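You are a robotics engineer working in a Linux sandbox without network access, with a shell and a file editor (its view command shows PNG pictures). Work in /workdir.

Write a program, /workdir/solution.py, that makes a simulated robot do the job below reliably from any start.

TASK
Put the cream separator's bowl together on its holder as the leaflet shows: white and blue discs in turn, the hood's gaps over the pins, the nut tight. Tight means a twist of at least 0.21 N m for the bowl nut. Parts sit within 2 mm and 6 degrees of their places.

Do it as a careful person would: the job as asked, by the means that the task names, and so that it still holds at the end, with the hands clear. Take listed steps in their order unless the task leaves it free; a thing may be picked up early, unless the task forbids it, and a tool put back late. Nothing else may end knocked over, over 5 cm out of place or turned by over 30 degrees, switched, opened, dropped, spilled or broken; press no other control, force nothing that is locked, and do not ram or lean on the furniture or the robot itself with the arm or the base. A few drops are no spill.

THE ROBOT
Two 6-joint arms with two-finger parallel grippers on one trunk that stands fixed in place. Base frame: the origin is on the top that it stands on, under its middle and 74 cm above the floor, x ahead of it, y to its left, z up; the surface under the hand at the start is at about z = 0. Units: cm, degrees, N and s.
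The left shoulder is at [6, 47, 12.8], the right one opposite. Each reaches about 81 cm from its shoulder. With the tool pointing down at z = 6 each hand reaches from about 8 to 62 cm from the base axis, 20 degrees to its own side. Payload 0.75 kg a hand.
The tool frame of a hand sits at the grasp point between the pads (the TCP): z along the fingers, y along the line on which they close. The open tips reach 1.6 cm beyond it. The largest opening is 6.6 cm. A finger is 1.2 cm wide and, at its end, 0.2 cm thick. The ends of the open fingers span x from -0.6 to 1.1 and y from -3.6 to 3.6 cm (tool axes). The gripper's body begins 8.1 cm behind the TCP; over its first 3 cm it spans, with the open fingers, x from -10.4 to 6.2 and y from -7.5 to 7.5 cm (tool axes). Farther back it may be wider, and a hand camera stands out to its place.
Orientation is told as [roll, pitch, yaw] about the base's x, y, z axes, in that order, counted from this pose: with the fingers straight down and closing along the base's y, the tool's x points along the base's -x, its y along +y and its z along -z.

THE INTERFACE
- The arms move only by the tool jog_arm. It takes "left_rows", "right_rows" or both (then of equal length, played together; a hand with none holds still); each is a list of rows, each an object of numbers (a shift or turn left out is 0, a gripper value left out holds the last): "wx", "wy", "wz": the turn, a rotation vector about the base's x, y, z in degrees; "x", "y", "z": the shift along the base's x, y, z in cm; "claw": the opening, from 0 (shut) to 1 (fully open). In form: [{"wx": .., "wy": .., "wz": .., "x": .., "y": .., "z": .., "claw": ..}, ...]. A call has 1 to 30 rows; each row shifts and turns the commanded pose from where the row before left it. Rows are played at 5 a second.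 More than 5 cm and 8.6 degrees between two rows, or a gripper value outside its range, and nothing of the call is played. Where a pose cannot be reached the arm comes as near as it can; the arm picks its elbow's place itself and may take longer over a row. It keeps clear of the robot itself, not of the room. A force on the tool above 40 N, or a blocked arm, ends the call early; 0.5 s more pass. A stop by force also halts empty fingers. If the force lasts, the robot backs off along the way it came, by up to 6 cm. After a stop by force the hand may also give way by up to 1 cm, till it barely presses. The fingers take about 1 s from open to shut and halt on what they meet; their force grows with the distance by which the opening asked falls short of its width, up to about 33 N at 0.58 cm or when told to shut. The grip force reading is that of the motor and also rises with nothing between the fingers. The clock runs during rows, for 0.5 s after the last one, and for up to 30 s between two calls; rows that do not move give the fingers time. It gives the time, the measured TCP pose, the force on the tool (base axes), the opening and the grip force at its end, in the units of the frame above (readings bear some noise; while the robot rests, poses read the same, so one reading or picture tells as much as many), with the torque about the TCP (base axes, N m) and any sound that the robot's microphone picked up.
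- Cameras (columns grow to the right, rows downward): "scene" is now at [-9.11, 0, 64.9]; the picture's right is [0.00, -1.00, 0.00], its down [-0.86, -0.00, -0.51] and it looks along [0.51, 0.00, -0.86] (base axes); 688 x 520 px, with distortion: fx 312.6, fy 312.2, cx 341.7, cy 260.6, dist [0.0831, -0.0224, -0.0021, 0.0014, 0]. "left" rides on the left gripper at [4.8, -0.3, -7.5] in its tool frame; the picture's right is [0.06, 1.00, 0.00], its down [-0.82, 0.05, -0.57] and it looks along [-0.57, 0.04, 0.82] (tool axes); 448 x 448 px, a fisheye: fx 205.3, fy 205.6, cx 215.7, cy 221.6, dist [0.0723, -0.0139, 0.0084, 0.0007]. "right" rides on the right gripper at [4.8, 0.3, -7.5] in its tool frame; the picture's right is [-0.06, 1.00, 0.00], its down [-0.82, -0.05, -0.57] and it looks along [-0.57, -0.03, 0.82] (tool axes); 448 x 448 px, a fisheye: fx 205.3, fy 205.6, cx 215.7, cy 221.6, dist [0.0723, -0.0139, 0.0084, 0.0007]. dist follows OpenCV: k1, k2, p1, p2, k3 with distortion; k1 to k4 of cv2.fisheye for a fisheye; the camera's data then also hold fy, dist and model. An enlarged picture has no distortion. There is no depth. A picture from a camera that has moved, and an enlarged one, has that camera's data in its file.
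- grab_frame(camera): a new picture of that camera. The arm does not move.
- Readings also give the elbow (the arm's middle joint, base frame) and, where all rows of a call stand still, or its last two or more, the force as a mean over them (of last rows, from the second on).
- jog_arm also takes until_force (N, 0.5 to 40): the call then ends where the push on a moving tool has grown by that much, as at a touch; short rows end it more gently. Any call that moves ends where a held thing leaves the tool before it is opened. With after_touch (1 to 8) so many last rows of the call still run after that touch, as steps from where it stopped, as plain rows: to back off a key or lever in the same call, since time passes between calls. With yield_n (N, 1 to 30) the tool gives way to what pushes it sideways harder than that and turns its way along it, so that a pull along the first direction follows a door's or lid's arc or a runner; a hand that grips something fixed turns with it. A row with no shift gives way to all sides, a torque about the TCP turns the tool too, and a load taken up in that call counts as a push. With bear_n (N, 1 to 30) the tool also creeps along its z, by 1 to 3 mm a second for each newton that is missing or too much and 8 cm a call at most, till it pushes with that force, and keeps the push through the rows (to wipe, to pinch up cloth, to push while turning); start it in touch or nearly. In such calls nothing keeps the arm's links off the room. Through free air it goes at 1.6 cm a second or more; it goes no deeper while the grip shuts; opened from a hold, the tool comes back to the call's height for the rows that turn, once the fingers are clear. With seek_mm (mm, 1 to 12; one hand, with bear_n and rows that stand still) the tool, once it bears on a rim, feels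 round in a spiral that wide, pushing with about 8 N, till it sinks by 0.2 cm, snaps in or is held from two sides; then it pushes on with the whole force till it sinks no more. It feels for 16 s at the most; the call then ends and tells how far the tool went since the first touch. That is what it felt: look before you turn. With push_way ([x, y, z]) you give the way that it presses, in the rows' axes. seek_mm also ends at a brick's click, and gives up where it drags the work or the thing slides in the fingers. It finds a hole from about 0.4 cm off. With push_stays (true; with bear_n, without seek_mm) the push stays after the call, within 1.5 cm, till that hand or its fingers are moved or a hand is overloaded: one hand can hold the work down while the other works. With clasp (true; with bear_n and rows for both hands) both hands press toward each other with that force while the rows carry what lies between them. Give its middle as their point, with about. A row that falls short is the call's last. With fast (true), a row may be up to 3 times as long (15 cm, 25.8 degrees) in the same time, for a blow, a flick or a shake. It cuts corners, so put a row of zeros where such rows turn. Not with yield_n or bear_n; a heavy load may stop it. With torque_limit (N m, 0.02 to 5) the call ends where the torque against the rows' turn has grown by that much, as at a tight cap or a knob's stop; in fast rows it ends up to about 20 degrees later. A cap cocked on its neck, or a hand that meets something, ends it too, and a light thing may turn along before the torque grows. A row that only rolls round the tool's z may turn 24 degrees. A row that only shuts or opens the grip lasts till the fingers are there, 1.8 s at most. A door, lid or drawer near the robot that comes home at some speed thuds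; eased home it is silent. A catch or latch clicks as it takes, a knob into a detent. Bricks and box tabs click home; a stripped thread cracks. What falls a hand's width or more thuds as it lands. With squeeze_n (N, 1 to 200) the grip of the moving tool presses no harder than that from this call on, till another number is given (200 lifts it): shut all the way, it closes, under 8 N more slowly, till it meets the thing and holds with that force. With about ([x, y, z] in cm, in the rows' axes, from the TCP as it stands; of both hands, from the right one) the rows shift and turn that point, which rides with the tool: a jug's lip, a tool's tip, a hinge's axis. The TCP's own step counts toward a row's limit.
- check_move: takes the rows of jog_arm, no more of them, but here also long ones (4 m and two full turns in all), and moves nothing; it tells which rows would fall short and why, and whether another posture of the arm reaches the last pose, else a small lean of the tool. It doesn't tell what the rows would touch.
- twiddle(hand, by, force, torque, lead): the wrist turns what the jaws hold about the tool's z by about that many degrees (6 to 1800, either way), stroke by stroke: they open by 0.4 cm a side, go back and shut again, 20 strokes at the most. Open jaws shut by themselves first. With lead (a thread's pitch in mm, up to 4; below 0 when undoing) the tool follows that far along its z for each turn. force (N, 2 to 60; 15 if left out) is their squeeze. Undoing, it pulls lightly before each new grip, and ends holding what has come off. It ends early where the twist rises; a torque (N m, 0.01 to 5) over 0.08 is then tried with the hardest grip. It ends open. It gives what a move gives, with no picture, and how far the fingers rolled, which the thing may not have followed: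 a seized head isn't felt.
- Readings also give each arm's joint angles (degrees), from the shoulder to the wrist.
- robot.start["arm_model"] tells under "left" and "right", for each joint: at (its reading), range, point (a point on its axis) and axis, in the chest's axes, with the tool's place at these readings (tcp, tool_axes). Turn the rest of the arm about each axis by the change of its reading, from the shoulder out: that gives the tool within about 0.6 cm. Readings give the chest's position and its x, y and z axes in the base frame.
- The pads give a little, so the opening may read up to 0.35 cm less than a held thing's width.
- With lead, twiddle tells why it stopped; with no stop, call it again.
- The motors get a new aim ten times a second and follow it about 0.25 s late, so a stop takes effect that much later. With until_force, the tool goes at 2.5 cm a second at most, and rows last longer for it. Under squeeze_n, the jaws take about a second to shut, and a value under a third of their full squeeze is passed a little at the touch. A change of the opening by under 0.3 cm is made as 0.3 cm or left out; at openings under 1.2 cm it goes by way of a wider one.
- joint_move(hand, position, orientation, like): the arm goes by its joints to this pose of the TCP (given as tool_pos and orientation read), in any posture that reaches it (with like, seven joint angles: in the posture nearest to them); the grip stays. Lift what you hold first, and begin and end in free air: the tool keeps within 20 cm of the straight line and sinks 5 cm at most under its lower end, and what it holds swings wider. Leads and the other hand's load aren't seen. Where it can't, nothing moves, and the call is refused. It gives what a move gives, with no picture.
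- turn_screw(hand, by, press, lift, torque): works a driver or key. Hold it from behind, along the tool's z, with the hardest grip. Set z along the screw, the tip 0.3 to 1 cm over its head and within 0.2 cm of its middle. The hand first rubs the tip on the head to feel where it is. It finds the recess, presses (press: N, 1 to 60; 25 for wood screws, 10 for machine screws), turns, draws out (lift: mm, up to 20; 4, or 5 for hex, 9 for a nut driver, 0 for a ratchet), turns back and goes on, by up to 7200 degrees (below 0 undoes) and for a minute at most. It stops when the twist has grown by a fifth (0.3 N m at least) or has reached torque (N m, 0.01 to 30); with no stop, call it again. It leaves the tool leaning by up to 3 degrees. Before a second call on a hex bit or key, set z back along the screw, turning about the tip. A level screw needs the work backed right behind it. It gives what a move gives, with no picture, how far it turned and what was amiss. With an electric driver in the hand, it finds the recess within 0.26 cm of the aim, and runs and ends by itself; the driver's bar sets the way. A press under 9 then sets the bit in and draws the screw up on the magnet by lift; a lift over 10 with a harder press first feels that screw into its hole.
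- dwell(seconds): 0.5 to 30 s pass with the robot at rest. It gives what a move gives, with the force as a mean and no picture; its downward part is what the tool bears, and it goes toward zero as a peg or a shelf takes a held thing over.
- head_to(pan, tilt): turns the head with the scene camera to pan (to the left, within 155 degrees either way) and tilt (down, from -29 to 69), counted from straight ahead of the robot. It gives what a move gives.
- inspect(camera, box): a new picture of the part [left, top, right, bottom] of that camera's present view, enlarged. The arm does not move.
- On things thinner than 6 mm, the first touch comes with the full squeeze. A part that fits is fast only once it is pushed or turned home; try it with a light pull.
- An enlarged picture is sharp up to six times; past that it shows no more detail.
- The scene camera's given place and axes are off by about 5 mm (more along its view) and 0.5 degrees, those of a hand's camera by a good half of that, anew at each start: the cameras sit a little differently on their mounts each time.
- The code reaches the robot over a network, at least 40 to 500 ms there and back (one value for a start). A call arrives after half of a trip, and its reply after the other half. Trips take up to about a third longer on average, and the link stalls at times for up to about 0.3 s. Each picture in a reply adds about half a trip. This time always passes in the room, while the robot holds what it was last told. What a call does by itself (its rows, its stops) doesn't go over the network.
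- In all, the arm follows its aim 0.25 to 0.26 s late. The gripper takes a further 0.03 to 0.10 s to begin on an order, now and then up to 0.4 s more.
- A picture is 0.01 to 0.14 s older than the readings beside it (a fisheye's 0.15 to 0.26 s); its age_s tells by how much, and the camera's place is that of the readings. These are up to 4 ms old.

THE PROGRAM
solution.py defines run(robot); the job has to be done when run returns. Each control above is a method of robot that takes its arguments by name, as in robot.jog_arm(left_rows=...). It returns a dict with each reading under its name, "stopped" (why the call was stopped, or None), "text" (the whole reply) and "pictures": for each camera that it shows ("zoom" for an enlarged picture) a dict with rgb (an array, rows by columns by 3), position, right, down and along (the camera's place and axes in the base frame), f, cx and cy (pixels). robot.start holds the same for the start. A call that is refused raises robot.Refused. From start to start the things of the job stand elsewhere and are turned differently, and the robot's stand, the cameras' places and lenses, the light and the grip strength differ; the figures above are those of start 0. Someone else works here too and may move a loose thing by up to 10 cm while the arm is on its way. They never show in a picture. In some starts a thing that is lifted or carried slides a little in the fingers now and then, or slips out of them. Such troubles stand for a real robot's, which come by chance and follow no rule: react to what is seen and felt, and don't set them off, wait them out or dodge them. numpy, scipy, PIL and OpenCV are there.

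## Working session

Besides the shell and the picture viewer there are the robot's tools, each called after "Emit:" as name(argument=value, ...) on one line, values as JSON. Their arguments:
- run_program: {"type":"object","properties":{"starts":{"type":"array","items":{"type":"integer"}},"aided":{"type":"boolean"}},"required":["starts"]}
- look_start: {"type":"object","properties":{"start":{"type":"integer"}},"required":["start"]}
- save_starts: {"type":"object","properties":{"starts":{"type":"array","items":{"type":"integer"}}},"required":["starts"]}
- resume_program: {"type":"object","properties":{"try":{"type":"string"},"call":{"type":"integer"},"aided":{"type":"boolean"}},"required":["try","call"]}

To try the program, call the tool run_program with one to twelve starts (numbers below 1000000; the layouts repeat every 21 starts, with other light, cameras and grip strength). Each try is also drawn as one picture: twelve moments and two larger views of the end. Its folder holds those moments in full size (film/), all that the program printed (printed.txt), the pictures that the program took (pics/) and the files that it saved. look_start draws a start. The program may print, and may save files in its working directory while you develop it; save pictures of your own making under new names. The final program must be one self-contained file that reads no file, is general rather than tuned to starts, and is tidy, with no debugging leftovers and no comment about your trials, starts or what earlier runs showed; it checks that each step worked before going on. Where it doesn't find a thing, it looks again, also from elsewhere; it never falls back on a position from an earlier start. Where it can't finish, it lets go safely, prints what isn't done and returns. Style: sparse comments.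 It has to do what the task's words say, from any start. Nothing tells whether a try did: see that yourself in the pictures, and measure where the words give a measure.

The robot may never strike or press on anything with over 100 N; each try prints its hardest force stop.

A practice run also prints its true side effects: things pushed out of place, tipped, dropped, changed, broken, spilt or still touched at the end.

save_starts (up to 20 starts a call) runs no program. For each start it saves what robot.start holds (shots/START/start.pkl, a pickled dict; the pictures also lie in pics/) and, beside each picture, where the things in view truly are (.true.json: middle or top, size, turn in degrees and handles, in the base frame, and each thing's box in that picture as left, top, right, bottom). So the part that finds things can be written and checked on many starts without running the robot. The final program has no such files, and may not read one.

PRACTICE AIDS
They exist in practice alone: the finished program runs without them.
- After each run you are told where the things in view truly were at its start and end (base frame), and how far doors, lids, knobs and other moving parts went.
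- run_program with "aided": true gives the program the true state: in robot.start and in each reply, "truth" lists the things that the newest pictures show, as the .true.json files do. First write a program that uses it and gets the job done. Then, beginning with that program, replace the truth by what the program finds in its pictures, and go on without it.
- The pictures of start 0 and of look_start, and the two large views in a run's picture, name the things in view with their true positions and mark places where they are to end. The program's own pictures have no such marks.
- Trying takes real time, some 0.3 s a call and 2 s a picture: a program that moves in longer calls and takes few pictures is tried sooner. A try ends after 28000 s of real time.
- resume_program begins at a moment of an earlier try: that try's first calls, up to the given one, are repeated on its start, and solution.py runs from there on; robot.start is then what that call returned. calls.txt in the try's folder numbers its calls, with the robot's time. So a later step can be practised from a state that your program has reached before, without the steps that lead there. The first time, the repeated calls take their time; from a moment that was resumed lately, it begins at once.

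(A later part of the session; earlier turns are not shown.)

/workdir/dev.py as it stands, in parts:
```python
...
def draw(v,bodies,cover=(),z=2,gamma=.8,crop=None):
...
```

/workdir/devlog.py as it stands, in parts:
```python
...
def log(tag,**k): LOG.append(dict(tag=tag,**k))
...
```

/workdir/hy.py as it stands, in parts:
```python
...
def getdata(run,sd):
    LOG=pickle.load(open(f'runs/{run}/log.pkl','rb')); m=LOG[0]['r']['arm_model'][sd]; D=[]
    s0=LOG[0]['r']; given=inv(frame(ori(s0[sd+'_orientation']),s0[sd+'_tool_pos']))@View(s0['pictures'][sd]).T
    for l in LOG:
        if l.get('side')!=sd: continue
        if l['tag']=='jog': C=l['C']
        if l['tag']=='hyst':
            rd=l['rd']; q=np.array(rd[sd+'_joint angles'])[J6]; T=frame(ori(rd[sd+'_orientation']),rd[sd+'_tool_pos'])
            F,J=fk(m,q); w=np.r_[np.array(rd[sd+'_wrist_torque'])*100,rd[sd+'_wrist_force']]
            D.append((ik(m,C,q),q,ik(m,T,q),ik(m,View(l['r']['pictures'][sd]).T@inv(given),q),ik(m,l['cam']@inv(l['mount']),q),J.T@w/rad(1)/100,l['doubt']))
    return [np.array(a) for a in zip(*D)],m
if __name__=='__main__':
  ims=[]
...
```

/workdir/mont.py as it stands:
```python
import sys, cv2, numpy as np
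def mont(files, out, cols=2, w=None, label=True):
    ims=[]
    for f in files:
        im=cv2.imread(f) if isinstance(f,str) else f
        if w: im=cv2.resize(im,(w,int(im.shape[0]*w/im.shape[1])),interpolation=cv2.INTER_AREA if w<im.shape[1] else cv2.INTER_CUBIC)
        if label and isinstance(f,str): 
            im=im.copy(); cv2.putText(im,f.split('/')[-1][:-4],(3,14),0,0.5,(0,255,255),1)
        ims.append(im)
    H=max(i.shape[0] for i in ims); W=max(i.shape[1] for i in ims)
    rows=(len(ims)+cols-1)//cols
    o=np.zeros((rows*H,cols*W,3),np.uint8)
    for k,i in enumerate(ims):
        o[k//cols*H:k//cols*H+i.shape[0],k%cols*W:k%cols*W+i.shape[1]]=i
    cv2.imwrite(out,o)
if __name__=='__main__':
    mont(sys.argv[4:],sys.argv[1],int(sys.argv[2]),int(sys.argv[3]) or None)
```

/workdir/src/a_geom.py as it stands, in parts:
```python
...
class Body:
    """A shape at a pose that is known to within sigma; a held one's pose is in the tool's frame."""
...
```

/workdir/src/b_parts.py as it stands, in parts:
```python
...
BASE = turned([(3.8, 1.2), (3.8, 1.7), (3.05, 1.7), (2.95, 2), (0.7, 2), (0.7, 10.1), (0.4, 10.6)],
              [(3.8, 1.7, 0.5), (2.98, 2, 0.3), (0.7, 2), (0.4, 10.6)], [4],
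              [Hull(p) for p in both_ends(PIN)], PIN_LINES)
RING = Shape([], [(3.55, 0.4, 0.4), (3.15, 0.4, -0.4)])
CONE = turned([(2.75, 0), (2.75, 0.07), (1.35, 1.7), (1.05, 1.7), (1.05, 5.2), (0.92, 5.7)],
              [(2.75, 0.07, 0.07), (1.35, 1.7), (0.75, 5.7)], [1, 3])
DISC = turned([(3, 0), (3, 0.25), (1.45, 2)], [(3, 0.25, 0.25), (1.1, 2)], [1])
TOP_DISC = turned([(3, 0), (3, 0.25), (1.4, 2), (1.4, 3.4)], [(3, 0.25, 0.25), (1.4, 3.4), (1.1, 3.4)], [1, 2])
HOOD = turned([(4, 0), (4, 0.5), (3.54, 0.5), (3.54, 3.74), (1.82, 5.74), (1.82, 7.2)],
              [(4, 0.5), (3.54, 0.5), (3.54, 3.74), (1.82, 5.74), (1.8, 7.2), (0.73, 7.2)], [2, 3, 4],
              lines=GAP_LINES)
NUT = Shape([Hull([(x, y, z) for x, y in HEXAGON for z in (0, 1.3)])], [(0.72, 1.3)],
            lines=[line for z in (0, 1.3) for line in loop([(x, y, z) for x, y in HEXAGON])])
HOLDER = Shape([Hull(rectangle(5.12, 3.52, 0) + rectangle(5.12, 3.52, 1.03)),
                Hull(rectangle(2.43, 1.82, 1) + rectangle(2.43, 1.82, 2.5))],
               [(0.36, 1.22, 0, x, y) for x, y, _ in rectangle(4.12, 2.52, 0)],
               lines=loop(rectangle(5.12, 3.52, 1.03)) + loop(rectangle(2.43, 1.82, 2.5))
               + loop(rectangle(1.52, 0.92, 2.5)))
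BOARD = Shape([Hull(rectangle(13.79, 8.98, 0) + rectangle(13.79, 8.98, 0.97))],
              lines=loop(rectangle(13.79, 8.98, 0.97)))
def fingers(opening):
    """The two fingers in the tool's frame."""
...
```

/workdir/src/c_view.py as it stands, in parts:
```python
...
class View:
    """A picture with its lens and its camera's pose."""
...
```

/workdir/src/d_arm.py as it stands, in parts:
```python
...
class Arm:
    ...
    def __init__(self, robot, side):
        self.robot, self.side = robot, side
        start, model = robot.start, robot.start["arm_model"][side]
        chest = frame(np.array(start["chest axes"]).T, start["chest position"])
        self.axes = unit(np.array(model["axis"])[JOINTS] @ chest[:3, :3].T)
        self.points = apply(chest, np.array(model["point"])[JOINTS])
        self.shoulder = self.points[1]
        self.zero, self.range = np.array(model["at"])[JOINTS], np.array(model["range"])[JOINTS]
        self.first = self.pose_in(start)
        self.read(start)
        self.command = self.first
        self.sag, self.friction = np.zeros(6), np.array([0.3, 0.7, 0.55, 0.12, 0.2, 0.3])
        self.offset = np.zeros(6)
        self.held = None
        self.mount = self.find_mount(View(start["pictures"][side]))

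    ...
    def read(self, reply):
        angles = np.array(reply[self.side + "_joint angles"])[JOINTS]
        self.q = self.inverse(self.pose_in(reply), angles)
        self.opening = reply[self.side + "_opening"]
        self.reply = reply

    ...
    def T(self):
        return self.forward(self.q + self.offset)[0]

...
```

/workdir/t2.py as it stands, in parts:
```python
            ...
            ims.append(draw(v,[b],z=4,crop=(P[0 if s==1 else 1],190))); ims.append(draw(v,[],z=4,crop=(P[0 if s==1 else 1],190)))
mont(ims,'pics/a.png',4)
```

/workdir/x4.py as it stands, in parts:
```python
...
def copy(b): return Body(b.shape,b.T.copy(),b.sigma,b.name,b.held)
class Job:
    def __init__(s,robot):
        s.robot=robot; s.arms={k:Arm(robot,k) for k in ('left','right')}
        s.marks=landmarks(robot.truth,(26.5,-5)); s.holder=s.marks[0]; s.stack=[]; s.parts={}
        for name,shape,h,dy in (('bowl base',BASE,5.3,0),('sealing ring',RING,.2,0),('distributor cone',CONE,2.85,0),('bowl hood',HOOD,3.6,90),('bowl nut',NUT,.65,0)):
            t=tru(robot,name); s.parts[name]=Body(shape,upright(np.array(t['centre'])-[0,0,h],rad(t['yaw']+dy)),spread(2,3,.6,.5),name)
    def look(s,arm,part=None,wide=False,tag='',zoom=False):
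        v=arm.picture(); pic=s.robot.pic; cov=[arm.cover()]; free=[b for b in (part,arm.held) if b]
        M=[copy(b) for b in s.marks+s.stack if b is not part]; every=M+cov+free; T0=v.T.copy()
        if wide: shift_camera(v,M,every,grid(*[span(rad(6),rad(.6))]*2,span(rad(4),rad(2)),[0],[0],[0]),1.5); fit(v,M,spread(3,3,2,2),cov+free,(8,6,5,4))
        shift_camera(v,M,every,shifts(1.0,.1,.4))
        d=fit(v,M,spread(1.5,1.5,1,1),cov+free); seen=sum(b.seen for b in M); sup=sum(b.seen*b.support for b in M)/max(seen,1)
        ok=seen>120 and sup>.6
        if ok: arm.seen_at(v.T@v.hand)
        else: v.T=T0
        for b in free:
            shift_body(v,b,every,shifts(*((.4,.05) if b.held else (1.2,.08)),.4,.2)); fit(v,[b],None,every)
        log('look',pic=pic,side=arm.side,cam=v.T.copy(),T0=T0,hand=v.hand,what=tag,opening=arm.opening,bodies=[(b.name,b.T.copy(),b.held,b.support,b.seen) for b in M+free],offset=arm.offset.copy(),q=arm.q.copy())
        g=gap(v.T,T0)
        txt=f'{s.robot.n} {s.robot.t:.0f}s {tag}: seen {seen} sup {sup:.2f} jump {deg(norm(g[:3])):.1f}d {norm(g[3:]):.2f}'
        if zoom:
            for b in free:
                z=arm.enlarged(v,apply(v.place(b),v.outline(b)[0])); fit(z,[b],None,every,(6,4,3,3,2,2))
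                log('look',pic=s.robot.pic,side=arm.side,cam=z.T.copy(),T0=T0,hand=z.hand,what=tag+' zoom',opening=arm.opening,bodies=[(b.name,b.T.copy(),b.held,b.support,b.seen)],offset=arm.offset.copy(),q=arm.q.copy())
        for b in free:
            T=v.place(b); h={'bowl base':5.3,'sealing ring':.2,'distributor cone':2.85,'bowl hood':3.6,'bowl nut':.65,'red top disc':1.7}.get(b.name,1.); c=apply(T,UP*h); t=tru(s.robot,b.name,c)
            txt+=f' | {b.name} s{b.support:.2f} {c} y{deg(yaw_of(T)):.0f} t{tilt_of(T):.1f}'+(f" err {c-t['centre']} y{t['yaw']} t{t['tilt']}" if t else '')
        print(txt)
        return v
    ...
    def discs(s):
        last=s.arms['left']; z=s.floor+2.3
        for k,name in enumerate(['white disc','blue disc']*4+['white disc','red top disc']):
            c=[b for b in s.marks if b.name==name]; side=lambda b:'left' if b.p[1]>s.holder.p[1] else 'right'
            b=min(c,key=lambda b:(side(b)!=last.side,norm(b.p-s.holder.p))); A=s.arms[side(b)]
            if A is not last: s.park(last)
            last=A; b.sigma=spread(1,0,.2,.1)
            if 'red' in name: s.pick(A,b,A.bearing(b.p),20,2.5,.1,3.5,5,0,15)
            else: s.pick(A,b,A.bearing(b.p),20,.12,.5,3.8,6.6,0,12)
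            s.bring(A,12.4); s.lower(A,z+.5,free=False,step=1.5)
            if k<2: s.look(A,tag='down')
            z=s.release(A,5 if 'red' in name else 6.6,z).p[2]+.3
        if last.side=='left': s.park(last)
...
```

```bash
cd /workdir; head -32 runs/008_start0/printed.txt; echo; head -75 runs/008_start4/printed.txt
```

```text
can read 824
4 14s first: seen 624 sup 0.87 jump 2.5d 0.80
[ 0.9  -0.71  1.15 -0.51 -2.88  1.42]
9 36s first: seen 643 sup 0.87 jump 4.2d 0.81
[ 2.35 -0.01  0.1  -4.86 -1.32  2.68]
== base
14 55s above: seen 73 sup 0.89 jump 0.0d 0.00 | bowl base s0.61 [ 4.45 29.77  4.63] y49 t0.8 err [ 0.65  0.37 -0.67] y47.0 t0
21 64s at: seen 11 sup 1.00 jump 0.0d 0.00 | bowl base s0.64 [ 4.42 30.01  4.61] y49 t0.6 err [ 0.62  0.61 -0.69] y47.0 t0
grip 1.28 22.6 None
24 69s lifted: seen 66 sup 0.89 jump 0.0d 0.00 | bowl base s0.56 [ 4.2  30.08  8.62] y50 t0.8 err [ 0.6   0.48 -0.78] y47.0 t0
grip 1.28 22.4 [1.54 0.1  6.27]
31 89s under: seen 555 sup 0.86 jump 0.5d 0.18
39 105s align: seen 180 sup 0.82 jump 0.6d 0.28 | bowl base s0.63 [26.52 -5.15  8.55] y91 t1.7 err [ 0.12 -0.15  0.15] y87.0 t1
   off [-0.04  0.17 -0.05] [-1.08 -1.25 -1.28]
45 112s align: seen 161 sup 0.90 jump 0.9d 0.28 | bowl base s0.73 [26.6  -4.77  8.17] y89 t1.1 err [ 0.1   0.03 -0.03] y87.0 t2
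   off [-0.1  -0.25  0.33] [ 1.03 -0.21  1.4 ]
50 118s align: seen 182 sup 0.82 jump 0.6d 0.24 | bowl base s0.69 [26.6  -5.24  8.55] y91 t0.6 err [ 0.1  -0.14 -0.05] y88.0 t1
   off [-0.09  0.23 -0.05] [ 0.18  0.52 -0.87]
55 124s align: seen 193 sup 0.78 jump 1.1d 0.38 | bowl base s0.67 [26.57 -4.82  8.42] y90 t1.4 err [ 0.27 -0.22  0.22] y87.0 t0
   off [-0.1  -0.17  0.08] [-0.69 -1.26 -0.11]
   lower 1.0 miss [-0.25  0.1  -0.61] [-1.6, 1.5, 5.6]
61 134s in: seen 191 sup 0.73 jump 0.3d 0.07 | bowl base s0.67 [26.7  -5.19  6.89] y90 t1.1 err [ 0.2  -0.19  0.19] y89.0 t1
   lower 0.7 miss [-0.24  0.23 -0.88] [3.5, -9.5, 2.2]
63 136s in2: seen 182 sup 0.78 jump 1.0d 0.33 | bowl base s0.66 [26.6  -5.24  6.77] y91 t0.6 err [ 0.1  -0.24  0.07] y89.0 t1
66 142s placed: seen 404 sup 0.80 jump 0.6d 0.41 | bowl base s0.73 [26.61 -4.89  6.92] y91 t1.0 err [0.11 0.11 0.22] y90.0 t0
TRUE ([26.5, -5.0, 6.7], 90.0, 0)
== ring
70 158s above: seen 136 sup 0.86 jump 3.3d 0.75 | sealing ring s0.84 [ 27.75 -47.91   1.72] y-79 t1.4 err [ 0.05 -0.21  0.22] y-79.0 t0
75 165s at: seen 58 sup 0.90 jump 0.0d 0.00 | sealing ring s0.83 [ 27.85 -47.75   1.89] y-79 t1.2 err [ 0.15 -0.05  0.39] y-79.0 t0
grip 5.13 0.2 None
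79 175s lifted: seen 103 sup 0.87 jump 0.0d 0.00 | sealing ring s0.76 [ 28.1  -47.76   6.05] y-79 t1.7 err [ 0.   -0.06  0.35] y-79.0 t1
grip 5.13 0.1 [0.25 0.01 1.28]

can read 824
3 12s first: seen 552 sup 0.91 jump 3.2d 0.62
[ 1.53  0.24 -0.26 -3.56 -0.39  1.29]
8 33s first: seen 533 sup 0.93 jump 1.4d 0.48
[-0.83 -0.78  0.86  2.06 -0.27 -2.33]
== base
12 48s above: seen 10 sup 1.00 jump 0.0d 0.00 | bowl base s0.68 [43.66 30.01  5.46] y-148 t0.6 err [0.26 0.11 0.16] y-148.0 t0
17 53s at: seen 0 sup 0.00 jump 0.0d 0.00 | bowl base s0.67 [43.68 30.03  5.36] y-147 t0.3 err [0.28 0.13 0.06] y-148.0 t0
grip 1.27 27.1 None
22 59s lifted: seen 3 sup 1.00 jump 0.0d 0.00 | bowl base s0.65 [43.77 29.87  9.07] y-147 t1.0 err [0.17 0.07 0.07] y-148.0 t1
grip 1.27 27.2 [1.71 0.07 6.39]
29 78s under: seen 588 sup 0.83 jump 0.8d 0.31
37 93s align: seen 168 sup 0.91 jump 0.7d 0.21 | bowl base s0.71 [26.35 -4.95  8.53] y89 t1.3 err [-0.05 -0.05  0.23] y89.0 t1
   off [ 0.12 -0.04 -0.03] [-0.29 -1.26  1.45]
43 98s align: seen 173 sup 0.87 jump 0.5d 0.35 | bowl base s0.71 [26.53 -5.18  8.09] y90 t0.1 err [ 0.13 -0.18 -0.01] y91.0 t0
   off [-0.03  0.18  0.41] [-0.01 -0.12  0.09]
45 100s align: seen 181 sup 0.91 jump 0.7d 0.36 | bowl base s0.72 [26.5  -4.71  8.53] y90 t0.6 err [0.1  0.09 0.03] y91.0 t1
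   off [ 0.01 -0.3  -0.03] [ 0.6   0.22 -0.29]
48 102s align: seen 177 sup 0.88 jump 0.2d 0.08 | bowl base s0.66 [26.57 -4.96  8.48] y90 t0.1 err [ 0.17  0.14 -0.02] y91.0 t1
   off [-0.07 -0.03  0.02] [-0.08 -0.   -0.05]
   lower 1.0 miss [-0.06 -0.03 -0.44] [2.6, -0.3, 7.7]
50 105s in: seen 180 sup 0.87 jump 0.1d 0.05 | bowl base s0.67 [26.53 -5.    6.78] y90 t0.5 err [0.13 0.1  0.08] y91.0 t1
   lower 0.7 miss [-0.06 -0.01 -0.76] [0.3, 0.8, 9.6]
52 107s in2: seen 180 sup 0.84 jump 0.9d 0.40 | bowl base s0.70 [26.57 -5.29  6.71] y90 t0.6 err [ 0.07 -0.19  0.01] y91.0 t0
55 111s placed: seen 328 sup 0.92 jump 0.8d 0.25 | bowl base s0.79 [26.51 -5.06  6.8 ] y93 t0.4 err [0.01 0.04 0.1 ] y91.0 t0
TRUE ([26.5, -5.1, 6.7], 91.0, 0)
== ring
59 127s above: seen 61 sup 0.98 jump 0.0d 0.00 | sealing ring s0.91 [ 27.97 -50.05   1.32] y-72 t1.1 err [-0.43 -0.15 -0.18] y-72.0 t0
64 133s at: seen 29 sup 0.90 jump 0.0d 0.00 | sealing ring s0.65 [ 28.   -49.94   1.4 ] y-72 t0.9 err [-0.4  -0.04 -0.1 ] y-72.0 t0
grip 5.02 0.0 None
71 146s lifted: seen 79 sup 0.96 jump 0.0d 0.00 | sealing ring s0.78 [ 28.25 -49.79   5.65] y-72 t1.2 err [-0.35 -0.09 -0.05] y-72.0 t1
grip 5.02 0.1 [ 0.18 -0.03  1.28]
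74 155s align: seen 618 sup 0.54 jump 0.0d 0.00 | sealing ring s0.80 [26.54 -4.   12.63] y-27 t5.3 err [ 0.14 -0.2   0.03] y-27.0 t5
   off [ 0.07 -0.95  0.57] [-2.42  4.74 -0.  ]
79 160s align: seen 634 sup 0.80 jump 2.1d 0.22 | sealing ring s0.80 [26.63 -4.75 12.94] y-25 t1.0 err [ 0.03  0.05 -0.06] y-27.0 t1
   off [-0.14 -0.23  0.26] [-0.92 -0.43 -0.  ]
84 166s align: seen 646 sup 0.80 jump 0.1d 0.03 | sealing ring s0.80 [26.32 -5.08 13.16] y-25 t0.7 err [ 0.02  0.02 -0.04] y-26.0 t1
   off [0.17 0.06 0.04] [ 0.6 -0.4  0. ]
89 171s align: seen 629 sup 0.79 jump 0.1d 0.01 | sealing ring s0.79 [26.56 -4.97 13.29] y-25 t0.1 err [ 0.06  0.03 -0.11] y-27.0 t0
   off [-0.07 -0.03 -0.09] [ 0.05 -0.1  -0.  ]
   lower 5.101529702460372 miss [ 0.2   0.04 -0.09] [0.8, 1.7, 3.3]
95 179s align: seen 583 sup 0.69 jump 0.2d 0.06 | sealing ring s0.81 [26.21 -5.    5.38] y-24 t0.3 err [ 0.01  0.1  -0.02] y-26.0 t1
   off [ 0.28 -0.   -0.48] [-0.05 -0.32 -0.  ]
99 183s align: seen 560 sup 0.73 jump 0.2d 0.05 | sealing ring s0.79 [26.52 -5.08  4.91] y-24 t0.7 err [0.02 0.02 0.01] y-26.0 t0
   off [-0.03  0.07 -0.  ] [ 0.46 -0.54  0.  ]
104 188s align: seen 579 sup 0.70 jump 0.2d 0.06 | sealing ring s0.77 [26.46 -5.    4.84] y-24 t0.9 err [ 0.06  0.1  -0.06] y-26.0 t1
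   off [0.04 0.02 0.06] [-0.89 -0.03  0.  ]
109 193s align: seen 581 sup 0.73 jump 0.2d 0.03 | sealing ring s0.78 [26.53 -4.89  4.92] y-25 t0.6 err [ 0.03  0.01 -0.08] y-26.0 t0
   off [-0.01 -0.11 -0.02] [0.   0.58 0.  ]
   lower 3.801529702460371 miss [-0.13 -0.04 -0.02] [-0.8, 1.3, 4.7]
115 200s down: seen 551 sup 0.76 jump 0.2d 0.08 | sealing ring s0.73 [26.62 -4.98  3.97] y-24 t1.2 err [ 0.02  0.02 -0.03] y-26.0 t0
118 204s placed: seen 617 sup 0.82 jump 0.2d 0.09 | sealing ring s0.73 [26.37 -5.33  4.08] y-25 t1.4 err [-0.13 -0.33  0.68] y-26.0 t0
TRUE ([26.5, -5.0, 3.4], -26.0, 0)
== cone
123 223s above: seen 11 sup 1.00 jump 0.0d 0.00 | distributor cone s0.94 [46.03 13.18  2.68] y-52 t0.4 err [ 0.23 -0.02 -0.22] y-52.0 t0
128 228s at: seen 0 sup 0.00 jump 0.0d 0.00 | distributor cone s0.94 [46.01 13.19  2.71] y-52 t0.5 err [ 0.21 -0.01 -0.19] y-52.0 t0
grip 2.0 13.0 None
131 232s lifted: seen 7 sup 1.00 jump 0.0d 0.00 | distributor cone s0.92 [46.13 13.24  6.49] y-51 t0.6 err [ 0.23 -0.06 -0.11] y-52.0 t0
grip 2.0 12.5 [1.5  0.02 4.84]
133 238s align: seen 449 sup 0.83 jump 0.5d 0.23 | distributor cone s0.91 [26.6  -5.15 15.  ] y-80 t0.9 err [ 0.2  -0.15 -0.1 ] y-80.0 t0
   off [-0.13  0.17  0.25] [-0.41 -0.79  0.  ]
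138 244s align: seen 457 sup 0.83 jump 0.3d 0.11 | distributor cone s0.93 [26.53 -5.08 15.37] y-80 t0.2 err [ 0.23 -0.18 -0.13] y-81.0 t1
   off [-0.04  0.08 -0.12] [-0.  -0.2 -0. ]
142 248s align: seen 447 sup 0.80 jump 0.3d 0.15 | distributor cone s0.89 [26.47 -5.07 15.23] y-80 t0.4 err [ 0.27 -0.27 -0.17] y-81.0 t1
   off [0.03 0.08 0.02] [-0.38  0.02  0.  ]
   lower 8 miss [-0.11 -0.12 -0.16] [-0.4, -1.4, 1.9]
144 250s mid: seen 414 sup 0.78 jump 1.0d 0.47 | distributor cone s0.93 [26.38 -4.65 11.1 ] y-81 t1.5 err [ 0.08 -0.05  0.  ] y-81.0 t2
   lower 3.6015297024603714 miss [ 0.03 -0.13 -0.05] [-0.7, -1.3, 2.3]
146 253s down: seen 528 sup 0.67 jump 0.1d 0.05 | distributor cone s0.91 [26.48 -4.83  6.52] y-81 t0.9 err [0.08 0.07 0.02] y-81.0 t1
149 256s placed: seen 666 sup 0.72 jump 0.2d 0.09 | distributor cone s0.90 [26.52 -4.92  6.21] y-81 t0.3 err [ 0.12 -0.12 -0.19] y-81.0 t0
TRUE ([26.4, -4.8, 6.4], -81.0, 0)
== discs
151 260s above: seen 440 sup 0.73 jump 0.2d 0.13 | white disc s0.96 [28.94  7.3   3.02] y0 t0.3 err [0.04 0.   0.02] y-82.0 t0
154 264s at: seen 331 sup 0.67 jump 0.1d 0.03 | white disc s0.87 [28.94  7.28  3.01] y-0 t0.5 err [ 0.04 -0.02  0.01] y-82.0 t0
grip 5.94 10.6 None
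```

View /workdir/runs/008_start0/film.png

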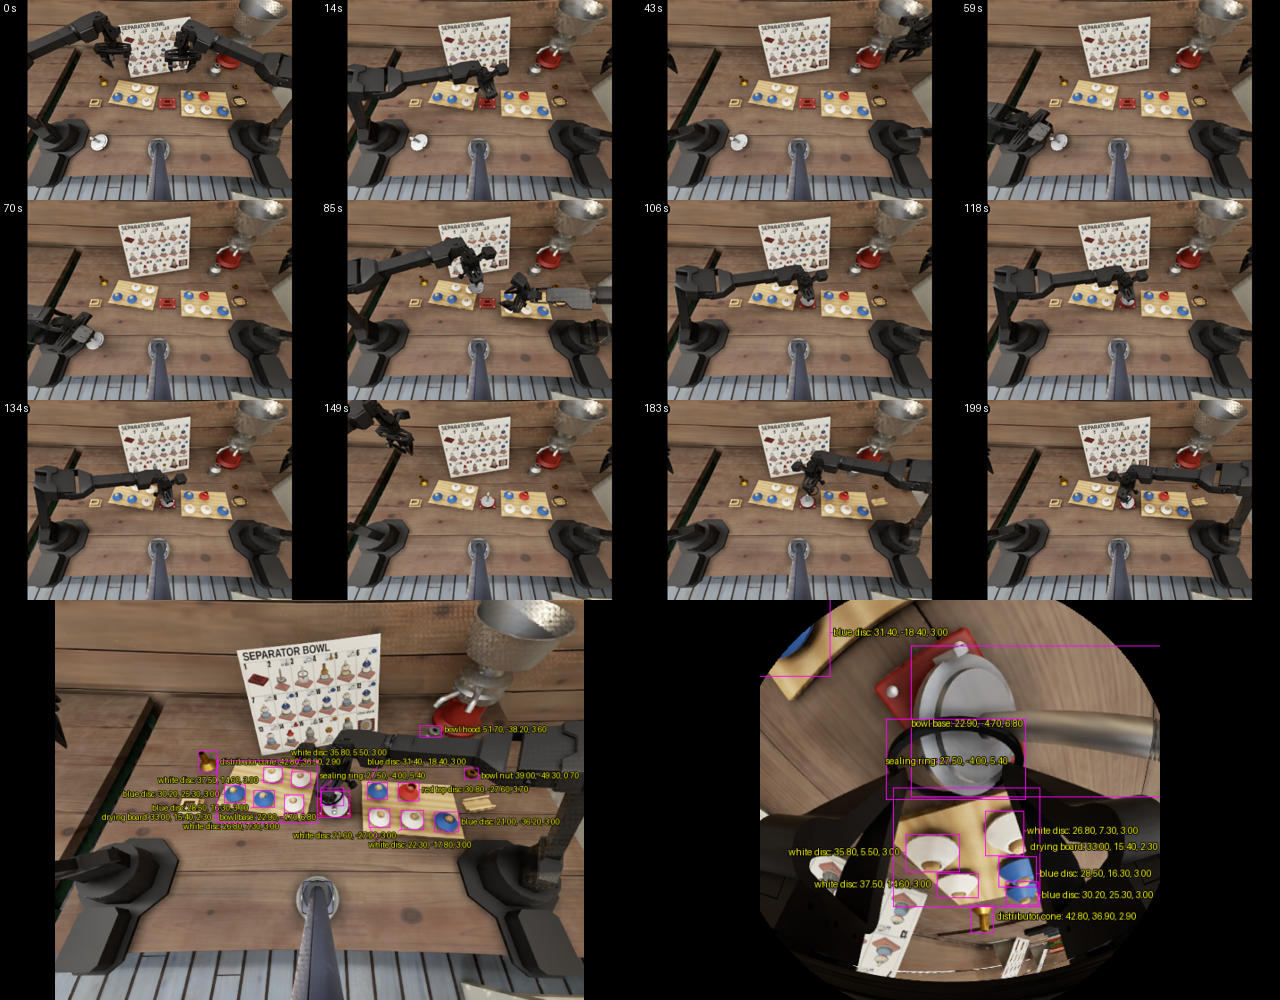

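```bash
cd /workdir; sed -n 76,135p runs/008_start4/printed.txt | cut -c1-200; cat > lv.py <<'E'
from dev import *
SH={'holder':HOLDER,'board':BOARD,'white disc':DISC,'blue disc':DISC,'red top disc':TOP_DISC,'bowl base':BASE,'sealing ring':RING,'distributor cone':CONE,'bowl hood':HOOD,'bowl nut':NUT}
def load(run):
    L=pickle.load(open(f'runs/{run}/log.pkl','rb')); return L,{L[l['pic']]['n']:l for l in L if l['tag']=='look'}
def getview(L,l):
    v=View(list(L[l['pic']]['r']['pictures'].values())[0]); v.T=l['cam'].copy(); v.hand=l['hand']
    B=[Body(SH[n],T.copy(),np.zeros(6),n,h) for n,T,h,*_ in l['bodies']]
    return v,B,Body(fingers(l['opening'])[0],np.eye(4),np.zeros(6),held=True)
def show(run,ns,cols=3,z=1.2,plain=False):
    L,K=load(run); ims=[]
    for n in ns:
        if n in K:
            v,B,c=getview(L,K[n]); im=draw(v,[] if plain else B,[c],z=z); t=K[n]['what']
        else:
            r=[l for l in L if l['tag']=='call' and l['n']==n][0]; im=cv2.resize(list(r['r']['pictures'].values())[0]['rgb'][...,::-1],(int(448*z),)*2); t=''
        cv2.putText(im,f'{n} {t}',(3,14),0,.5,(0,255,255)); ims.append(im)
    mont(ims,'pics/a.png',cols)
if __name__=='__main__':
    show(sys.argv[1],[int(a) for a in sys.argv[4:]],int(sys.argv[2]),abs(float(sys.argv[3])),float(sys.argv[3])<0)
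E
export OMP_NUM_THREADS=1; python3 lv.py 008_start4 3 1.15 11 12 29 30 32 36 37 55 115
```

```text
159 270s lifted: seen 300 sup 0.73 jump 0.1d 0.05 | white disc s0.90 [29.04  7.17  7.09] y1 t0.6 err [ 0.04  0.07 -0.01] y-82.0 t0
grip 5.94 10.4 [ 0.3  -0.    1.22]
161 275s align: seen 569 sup 0.77 jump 0.5d 0.15 | white disc s0.85 [26.64 -5.19 12.87] y-7 t0.6 err [ 0.04 -0.09 -0.03] y-85.0 t1
   off [-0.13  0.19  0.53] [0.08 0.64 0.  ]
165 278s align: seen 561 sup 0.74 jump 0.1d 0.03 | white disc s0.86 [26.55 -4.97 13.41] y-7 t0.2 err [ 0.05 -0.07 -0.09] y-85.0 t0
   off [-0.05 -0.03 -0.01] [-0.08 -0.18 -0.  ]
   lower 4.301529702460371 miss [ 0.1  -0.08 -0.09] [0.4, -1.6, 2.7]
167 282s down: seen 542 sup 0.64 jump 0.1d 0.13 | white disc s0.90 [26.4  -4.8   5.44] y-8 t0.5 err [-0.    0.    0.04] y-85.0 t0
170 286s placed: seen 623 sup 0.72 jump 0.2d 0.17 | white disc s1.00 [26.4  -4.83  4.83] y-7 t0.2 err [ 0.   -0.03  0.23] y-85.0 t0
TRUE ([26.4, -4.8, 4.6], -85.0, 0)
172 291s above: seen 663 sup 0.69 jump 0.2d 0.32 | blue disc s0.86 [18.5  15.09  2.98] y0 t0.2 err [ 0.   -0.01 -0.02] y-82.0 t0
177 297s at: seen 609 sup 0.58 jump 0.0d 0.00 | blue disc s0.82 [18.39 15.02  3.  ] y0 t0.2 err [-0.11 -0.08  0.  ] y-82.0 t0
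grip 5.86 10.3 None
182 303s lifted: seen 567 sup 0.62 jump 0.2d 0.12 | blue disc s0.93 [18.69 14.8   7.48] y0 t1.4 err [-0.01  0.   -0.12] y-81.0 t1
grip 5.86 10.5 [0.37 0.01 1.23]
184 308s align: seen 500 sup 0.77 jump 0.4d 0.34 | blue disc s0.79 [26.77 -5.07 12.  ] y0 t1.2 err [ 0.07 -0.07  0.  ] y-81.0 t2
   off [-0.27  0.07  1.4 ] [-1.19 -0.21 -0.  ]
189 314s align: seen 500 sup 0.80 jump 0.1d 0.05 | blue disc s0.90 [26.49 -5.   13.3 ] y0 t0.2 err [ 0.09 -0.1   0.  ] y-81.0 t0
   off [ 0.01 -0.    0.1 ] [0.11 0.13 0.  ]
   lower 4.625213455002632 miss [ 0.1  -0.16 -0.1 ] [2.0, -1.4, 3.5]
191 317s down: seen 522 sup 0.67 jump 0.4d 0.12 | blue disc s0.82 [26.43 -4.76  5.78] y0 t3.1 err [ 0.03 -0.06  0.08] y-81.0 t3
194 321s placed: seen 621 sup 0.74 jump 0.2d 0.12 | blue disc s0.96 [26.41 -4.75  5.18] y0 t0.7 err [0.01 0.05 0.28] y-81.0 t0
TRUE ([26.4, -4.8, 4.9], -81.0, 0)
196 325s above: seen 671 sup 0.70 jump 0.3d 0.16 | white disc s0.95 [19.76  5.97  3.06] y-0 t0.1 err [-0.04 -0.03  0.06] y-82.0 t0
200 330s at: seen 604 sup 0.58 jump 0.0d 0.00 | white disc s0.86 [19.76  5.93  2.99] y-0 t0.2 err [-0.04 -0.07 -0.01] y-82.0 t0
grip 5.86 9.9 None
204 335s lifted: seen 523 sup 0.64 jump 0.1d 0.04 | white disc s0.85 [19.96  5.89  7.51] y-0 t0.9 err [-0.04 -0.01  0.01] y-82.0 t1
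grip 5.86 10.0 [0.26 0.01 1.14]
206 340s align: seen 499 sup 0.71 jump 0.2d 0.24 | white disc s0.87 [26.76 -5.22 12.75] y3 t0.9 err [ 0.06 -0.12  0.25] y-79.0 t1
   off [-0.26  0.22  0.65] [-0.89 -0.29 -0.  ]
211 345s align: seen 505 sup 0.74 jump 0.2d 0.22 | white disc s0.79 [26.52 -5.05 12.84] y3 t3.0 err [ 0.02 -0.05  0.04] y-79.0 t3
   off [0.   0.02 0.57] [ 2.56  1.65 -0.  ]
216 351s align: seen 481 sup 0.78 jump 0.2d 0.04 | white disc s0.86 [26.45 -4.87 13.28] y3 t0.3 err [ 0.05 -0.07 -0.02] y-79.0 t1
   off [ 0.05 -0.13  0.12] [-0.01 -0.32  0.  ]
221 356s align: seen 483 sup 0.78 jump 0.1d 0.03 | white disc s0.89 [26.42 -5.03 13.54] y3 t0.4 err [ 0.02 -0.03  0.04] y-79.0 t0
   off [ 0.08  0.02 -0.14] [0.38 0.06 0.  ]
   lower 4.977292811742944 miss [-0.01  0.04 -0.23] [0.5, -0.7, 2.2]
229 367s placed: seen 626 sup 0.74 jump 0.2d 0.25 | white disc s1.00 [26.52 -4.84  5.62] y3 t0.7 err [0.02 0.16 0.32] y-79.0 t0
TRUE ([26.5, -5.0, 5.3], -79.0, 0)
231 373s above: seen 514 sup 0.71 jump 0.3d 0.34 | blue disc s0.87 [17.23 24.18  2.94] y-0 t0.3 err [ 0.03 -0.02 -0.06] y-82.0 t0
237 380s at: seen 513 sup 0.60 jump 0.1d 0.08 | blue disc s0.84 [17.24 24.15  2.92] y-0 t0.1 err [ 0.04 -0.05 -0.08] y-82.0 t0
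grip 5.91 10.6 None
244 388s lifted: seen 468 sup 0.68 jump 0.2d 0.08 | blue disc s0.91 [17.36 24.17  6.82] y0 t0.6 err [ 0.06 -0.13 -0.08] y-82.0 t1
grip 5.91 10.3 [0.67 0.01 1.53]
246 395s align: seen 491 sup 0.59 jump 0.0d 0.00 | blue disc s0.89 [26.34 -5.44 11.13] y-4 t1.1 err [-0.46 -0.34 -0.17] y-86.0 t1
   off [0.16 0.46 2.27] [-1.12 -0.14  0.  ]
251 400s align: seen 509 sup 0.76 jump 0.5d 0.58 | blue disc s0.77 [26.86 -4.7  13.44] y-5 t1.4 err [-0.04 -0.1  -0.06] y-87.0 t1
   off [-0.35 -0.32 -0.04] [1.11 0.8  0.  ]
256 406s align: seen 491 sup 0.79 jump 0.2d 0.08 | blue disc s0.74 [26.66 -4.88 13.41] y-5 t0.4 err [-0.04 -0.08  0.01] y-87.0 t1
   off [-0.16 -0.11 -0.01] [-0.31  0.28 -0.  ]
258 407s align: seen 495 sup 0.76 jump 0.2d 0.05 | blue disc s0.76 [26.43 -4.96 13.42] y-5 t0.8 err [-0.07 -0.06  0.02] y-87.0 t1
   off [ 0.07 -0.04 -0.02] [-0.14 -0.76  0.  ]
   lower 5.420215835383909 miss [-0.1  -0.02 -0.31] [0.9, -1.6, 3.0]
266 418s placed: seen 585 sup 0.76 jump 0.2d 0.04 | blue disc s0.70 [26.32 -4.64  6.12] y-5 t3.9 err [-0.38  0.26  0.52] y-86.0 t0
TRUE ([26.7, -4.9, 5.6], -86.0, 0)
268 424s above: seen 127 sup 0.76 jump 0.2d 0.22 | white disc s1.00 [27.57 16.54  3.12] y0 t0.2 err [-0.03  0.14  0.12] y-82.0 t0
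274 431s at: seen 121 sup 0.64 jump 1.1d 0.96 | white disc s0.87 [27.85 15.68  2.83] y-0 t1.0 err [ 0.25 -0.72 -0.17] y-82.0 t0
grip 5.91 10.7 None
281 439s lifted: seen 87 sup 0.71 jump 0.0d 0.00 | white disc s0.87 [27.9  15.57  6.77] y-0 t1.2 err [ 0.4  -0.63 -0.13] y-83.0 t0
grip 5.91 10.4 [0.48 0.   1.46]Traceback (most recent call last):
  File "/workdir/lv.py", line 19, in <module>
    show(sys.argv[1],[int(a) for a in sys.argv[4:]],int(sys.argv[2]),abs(float(sys.argv[3])),float(sys.argv[3])<0)
    ~~~~^^^^^^^^^^^^^^^^^^^^^^^^^^^^^^^^^^^^^^^^^^^^^^^^^^^^^^^^^^^^^^^^^^^^^^^^^^^^^^^^^^^^^^^^^^^^^^^^^^^^^^^^^^
  File "/workdir/lv.py", line 15, in show
    r=[l for l in L if l['tag']=='call' and l['n']==n][0]; im=cv2.resize(list(r['r']['pictures'].values())[0]['rgb'][...,::-1],(int(448*z),)*2); t=''
                                                                         ~~~~~~~~~~~~~~~~~~~~~~~~~~~~~~~~~^^^
IndexError: list index out of range
```

View /workdir/pics/a.png

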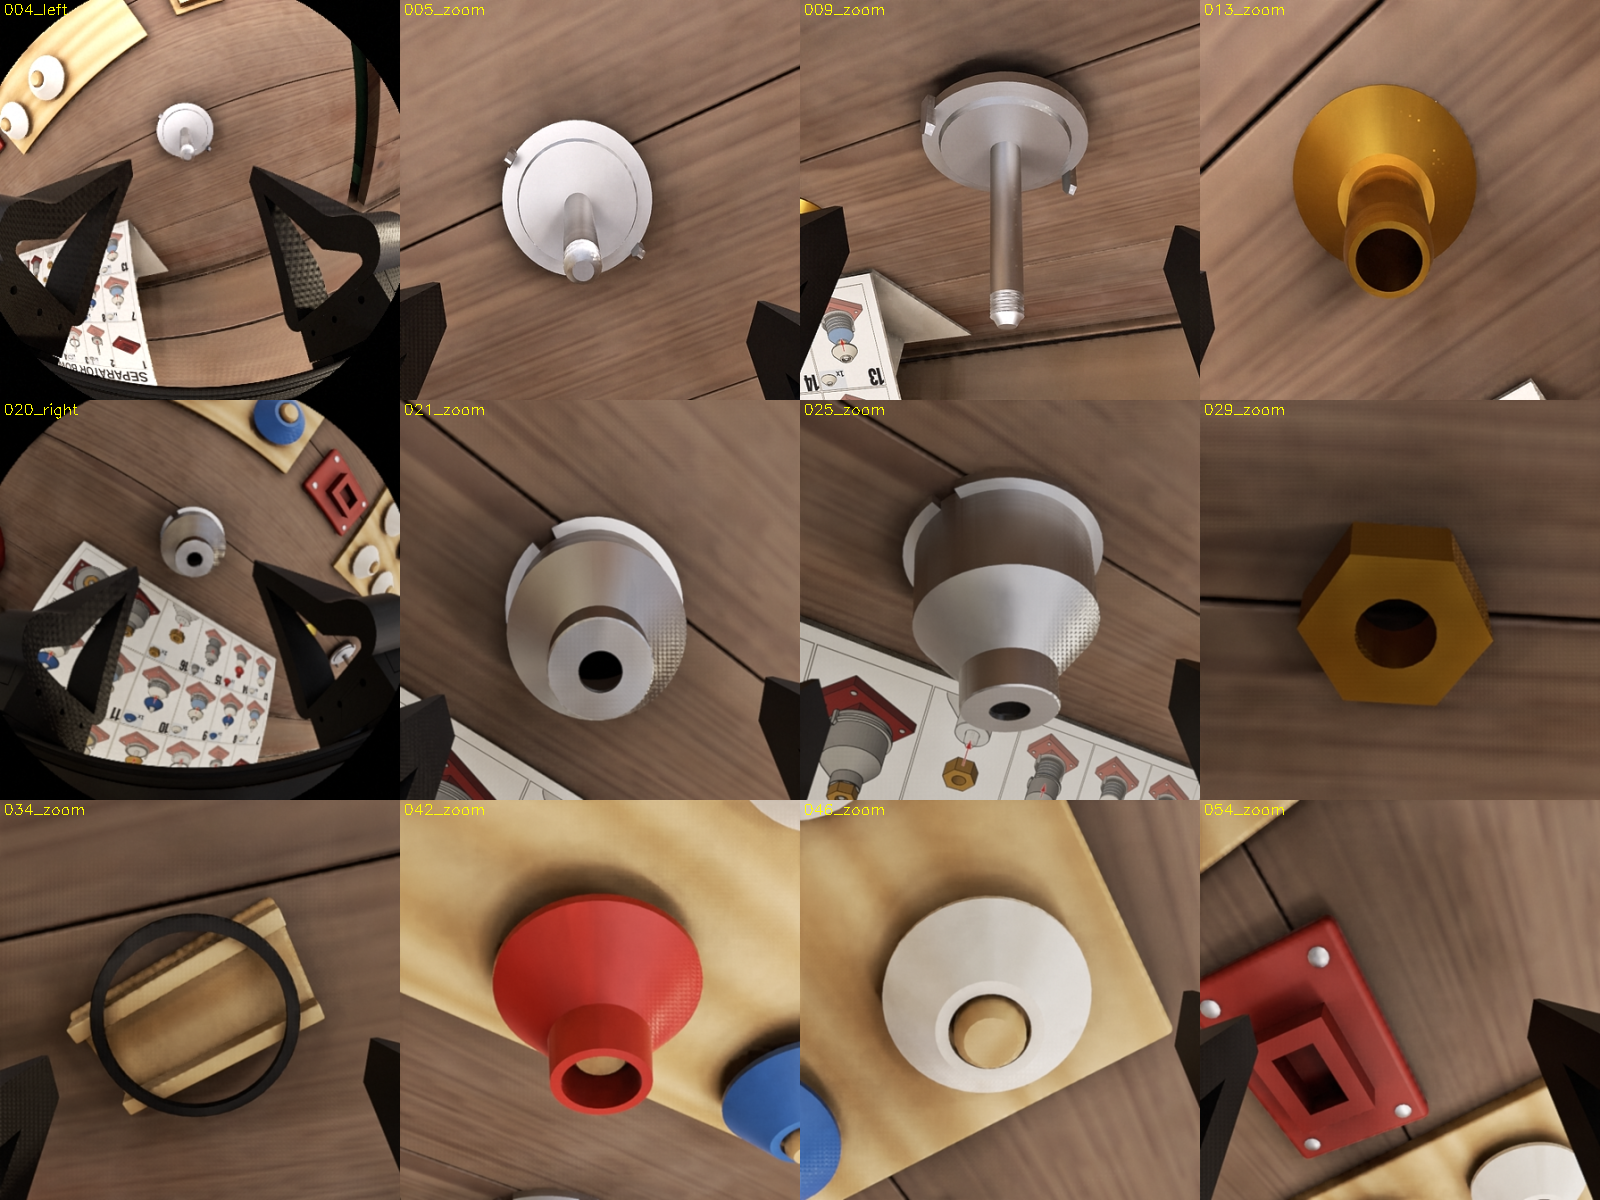

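```bash
cd /workdir; export OMP_NUM_THREADS=1; python3 - <<'E'
s=open('lv.py').read()
s=s.replace("    L,K=load(run); ims=[]","    import os\n    if os.path.exists('pics/a.png'): os.remove('pics/a.png')\n    L,K=load(run); ims=[]")
s=s.replace("r=[l for l in L if l['tag']=='call' and l['n']==n][0];","r=[l for l in L if l['tag']=='call' and l['n']>=n and l['r'].get('pictures')][0]; n=r['n'];")
open('lv.py','w').write(s)
E
python3 lv.py 008_start4 3 1.15 12 13 29 30 32 37 38 55 115
```

```text
(no output)
```

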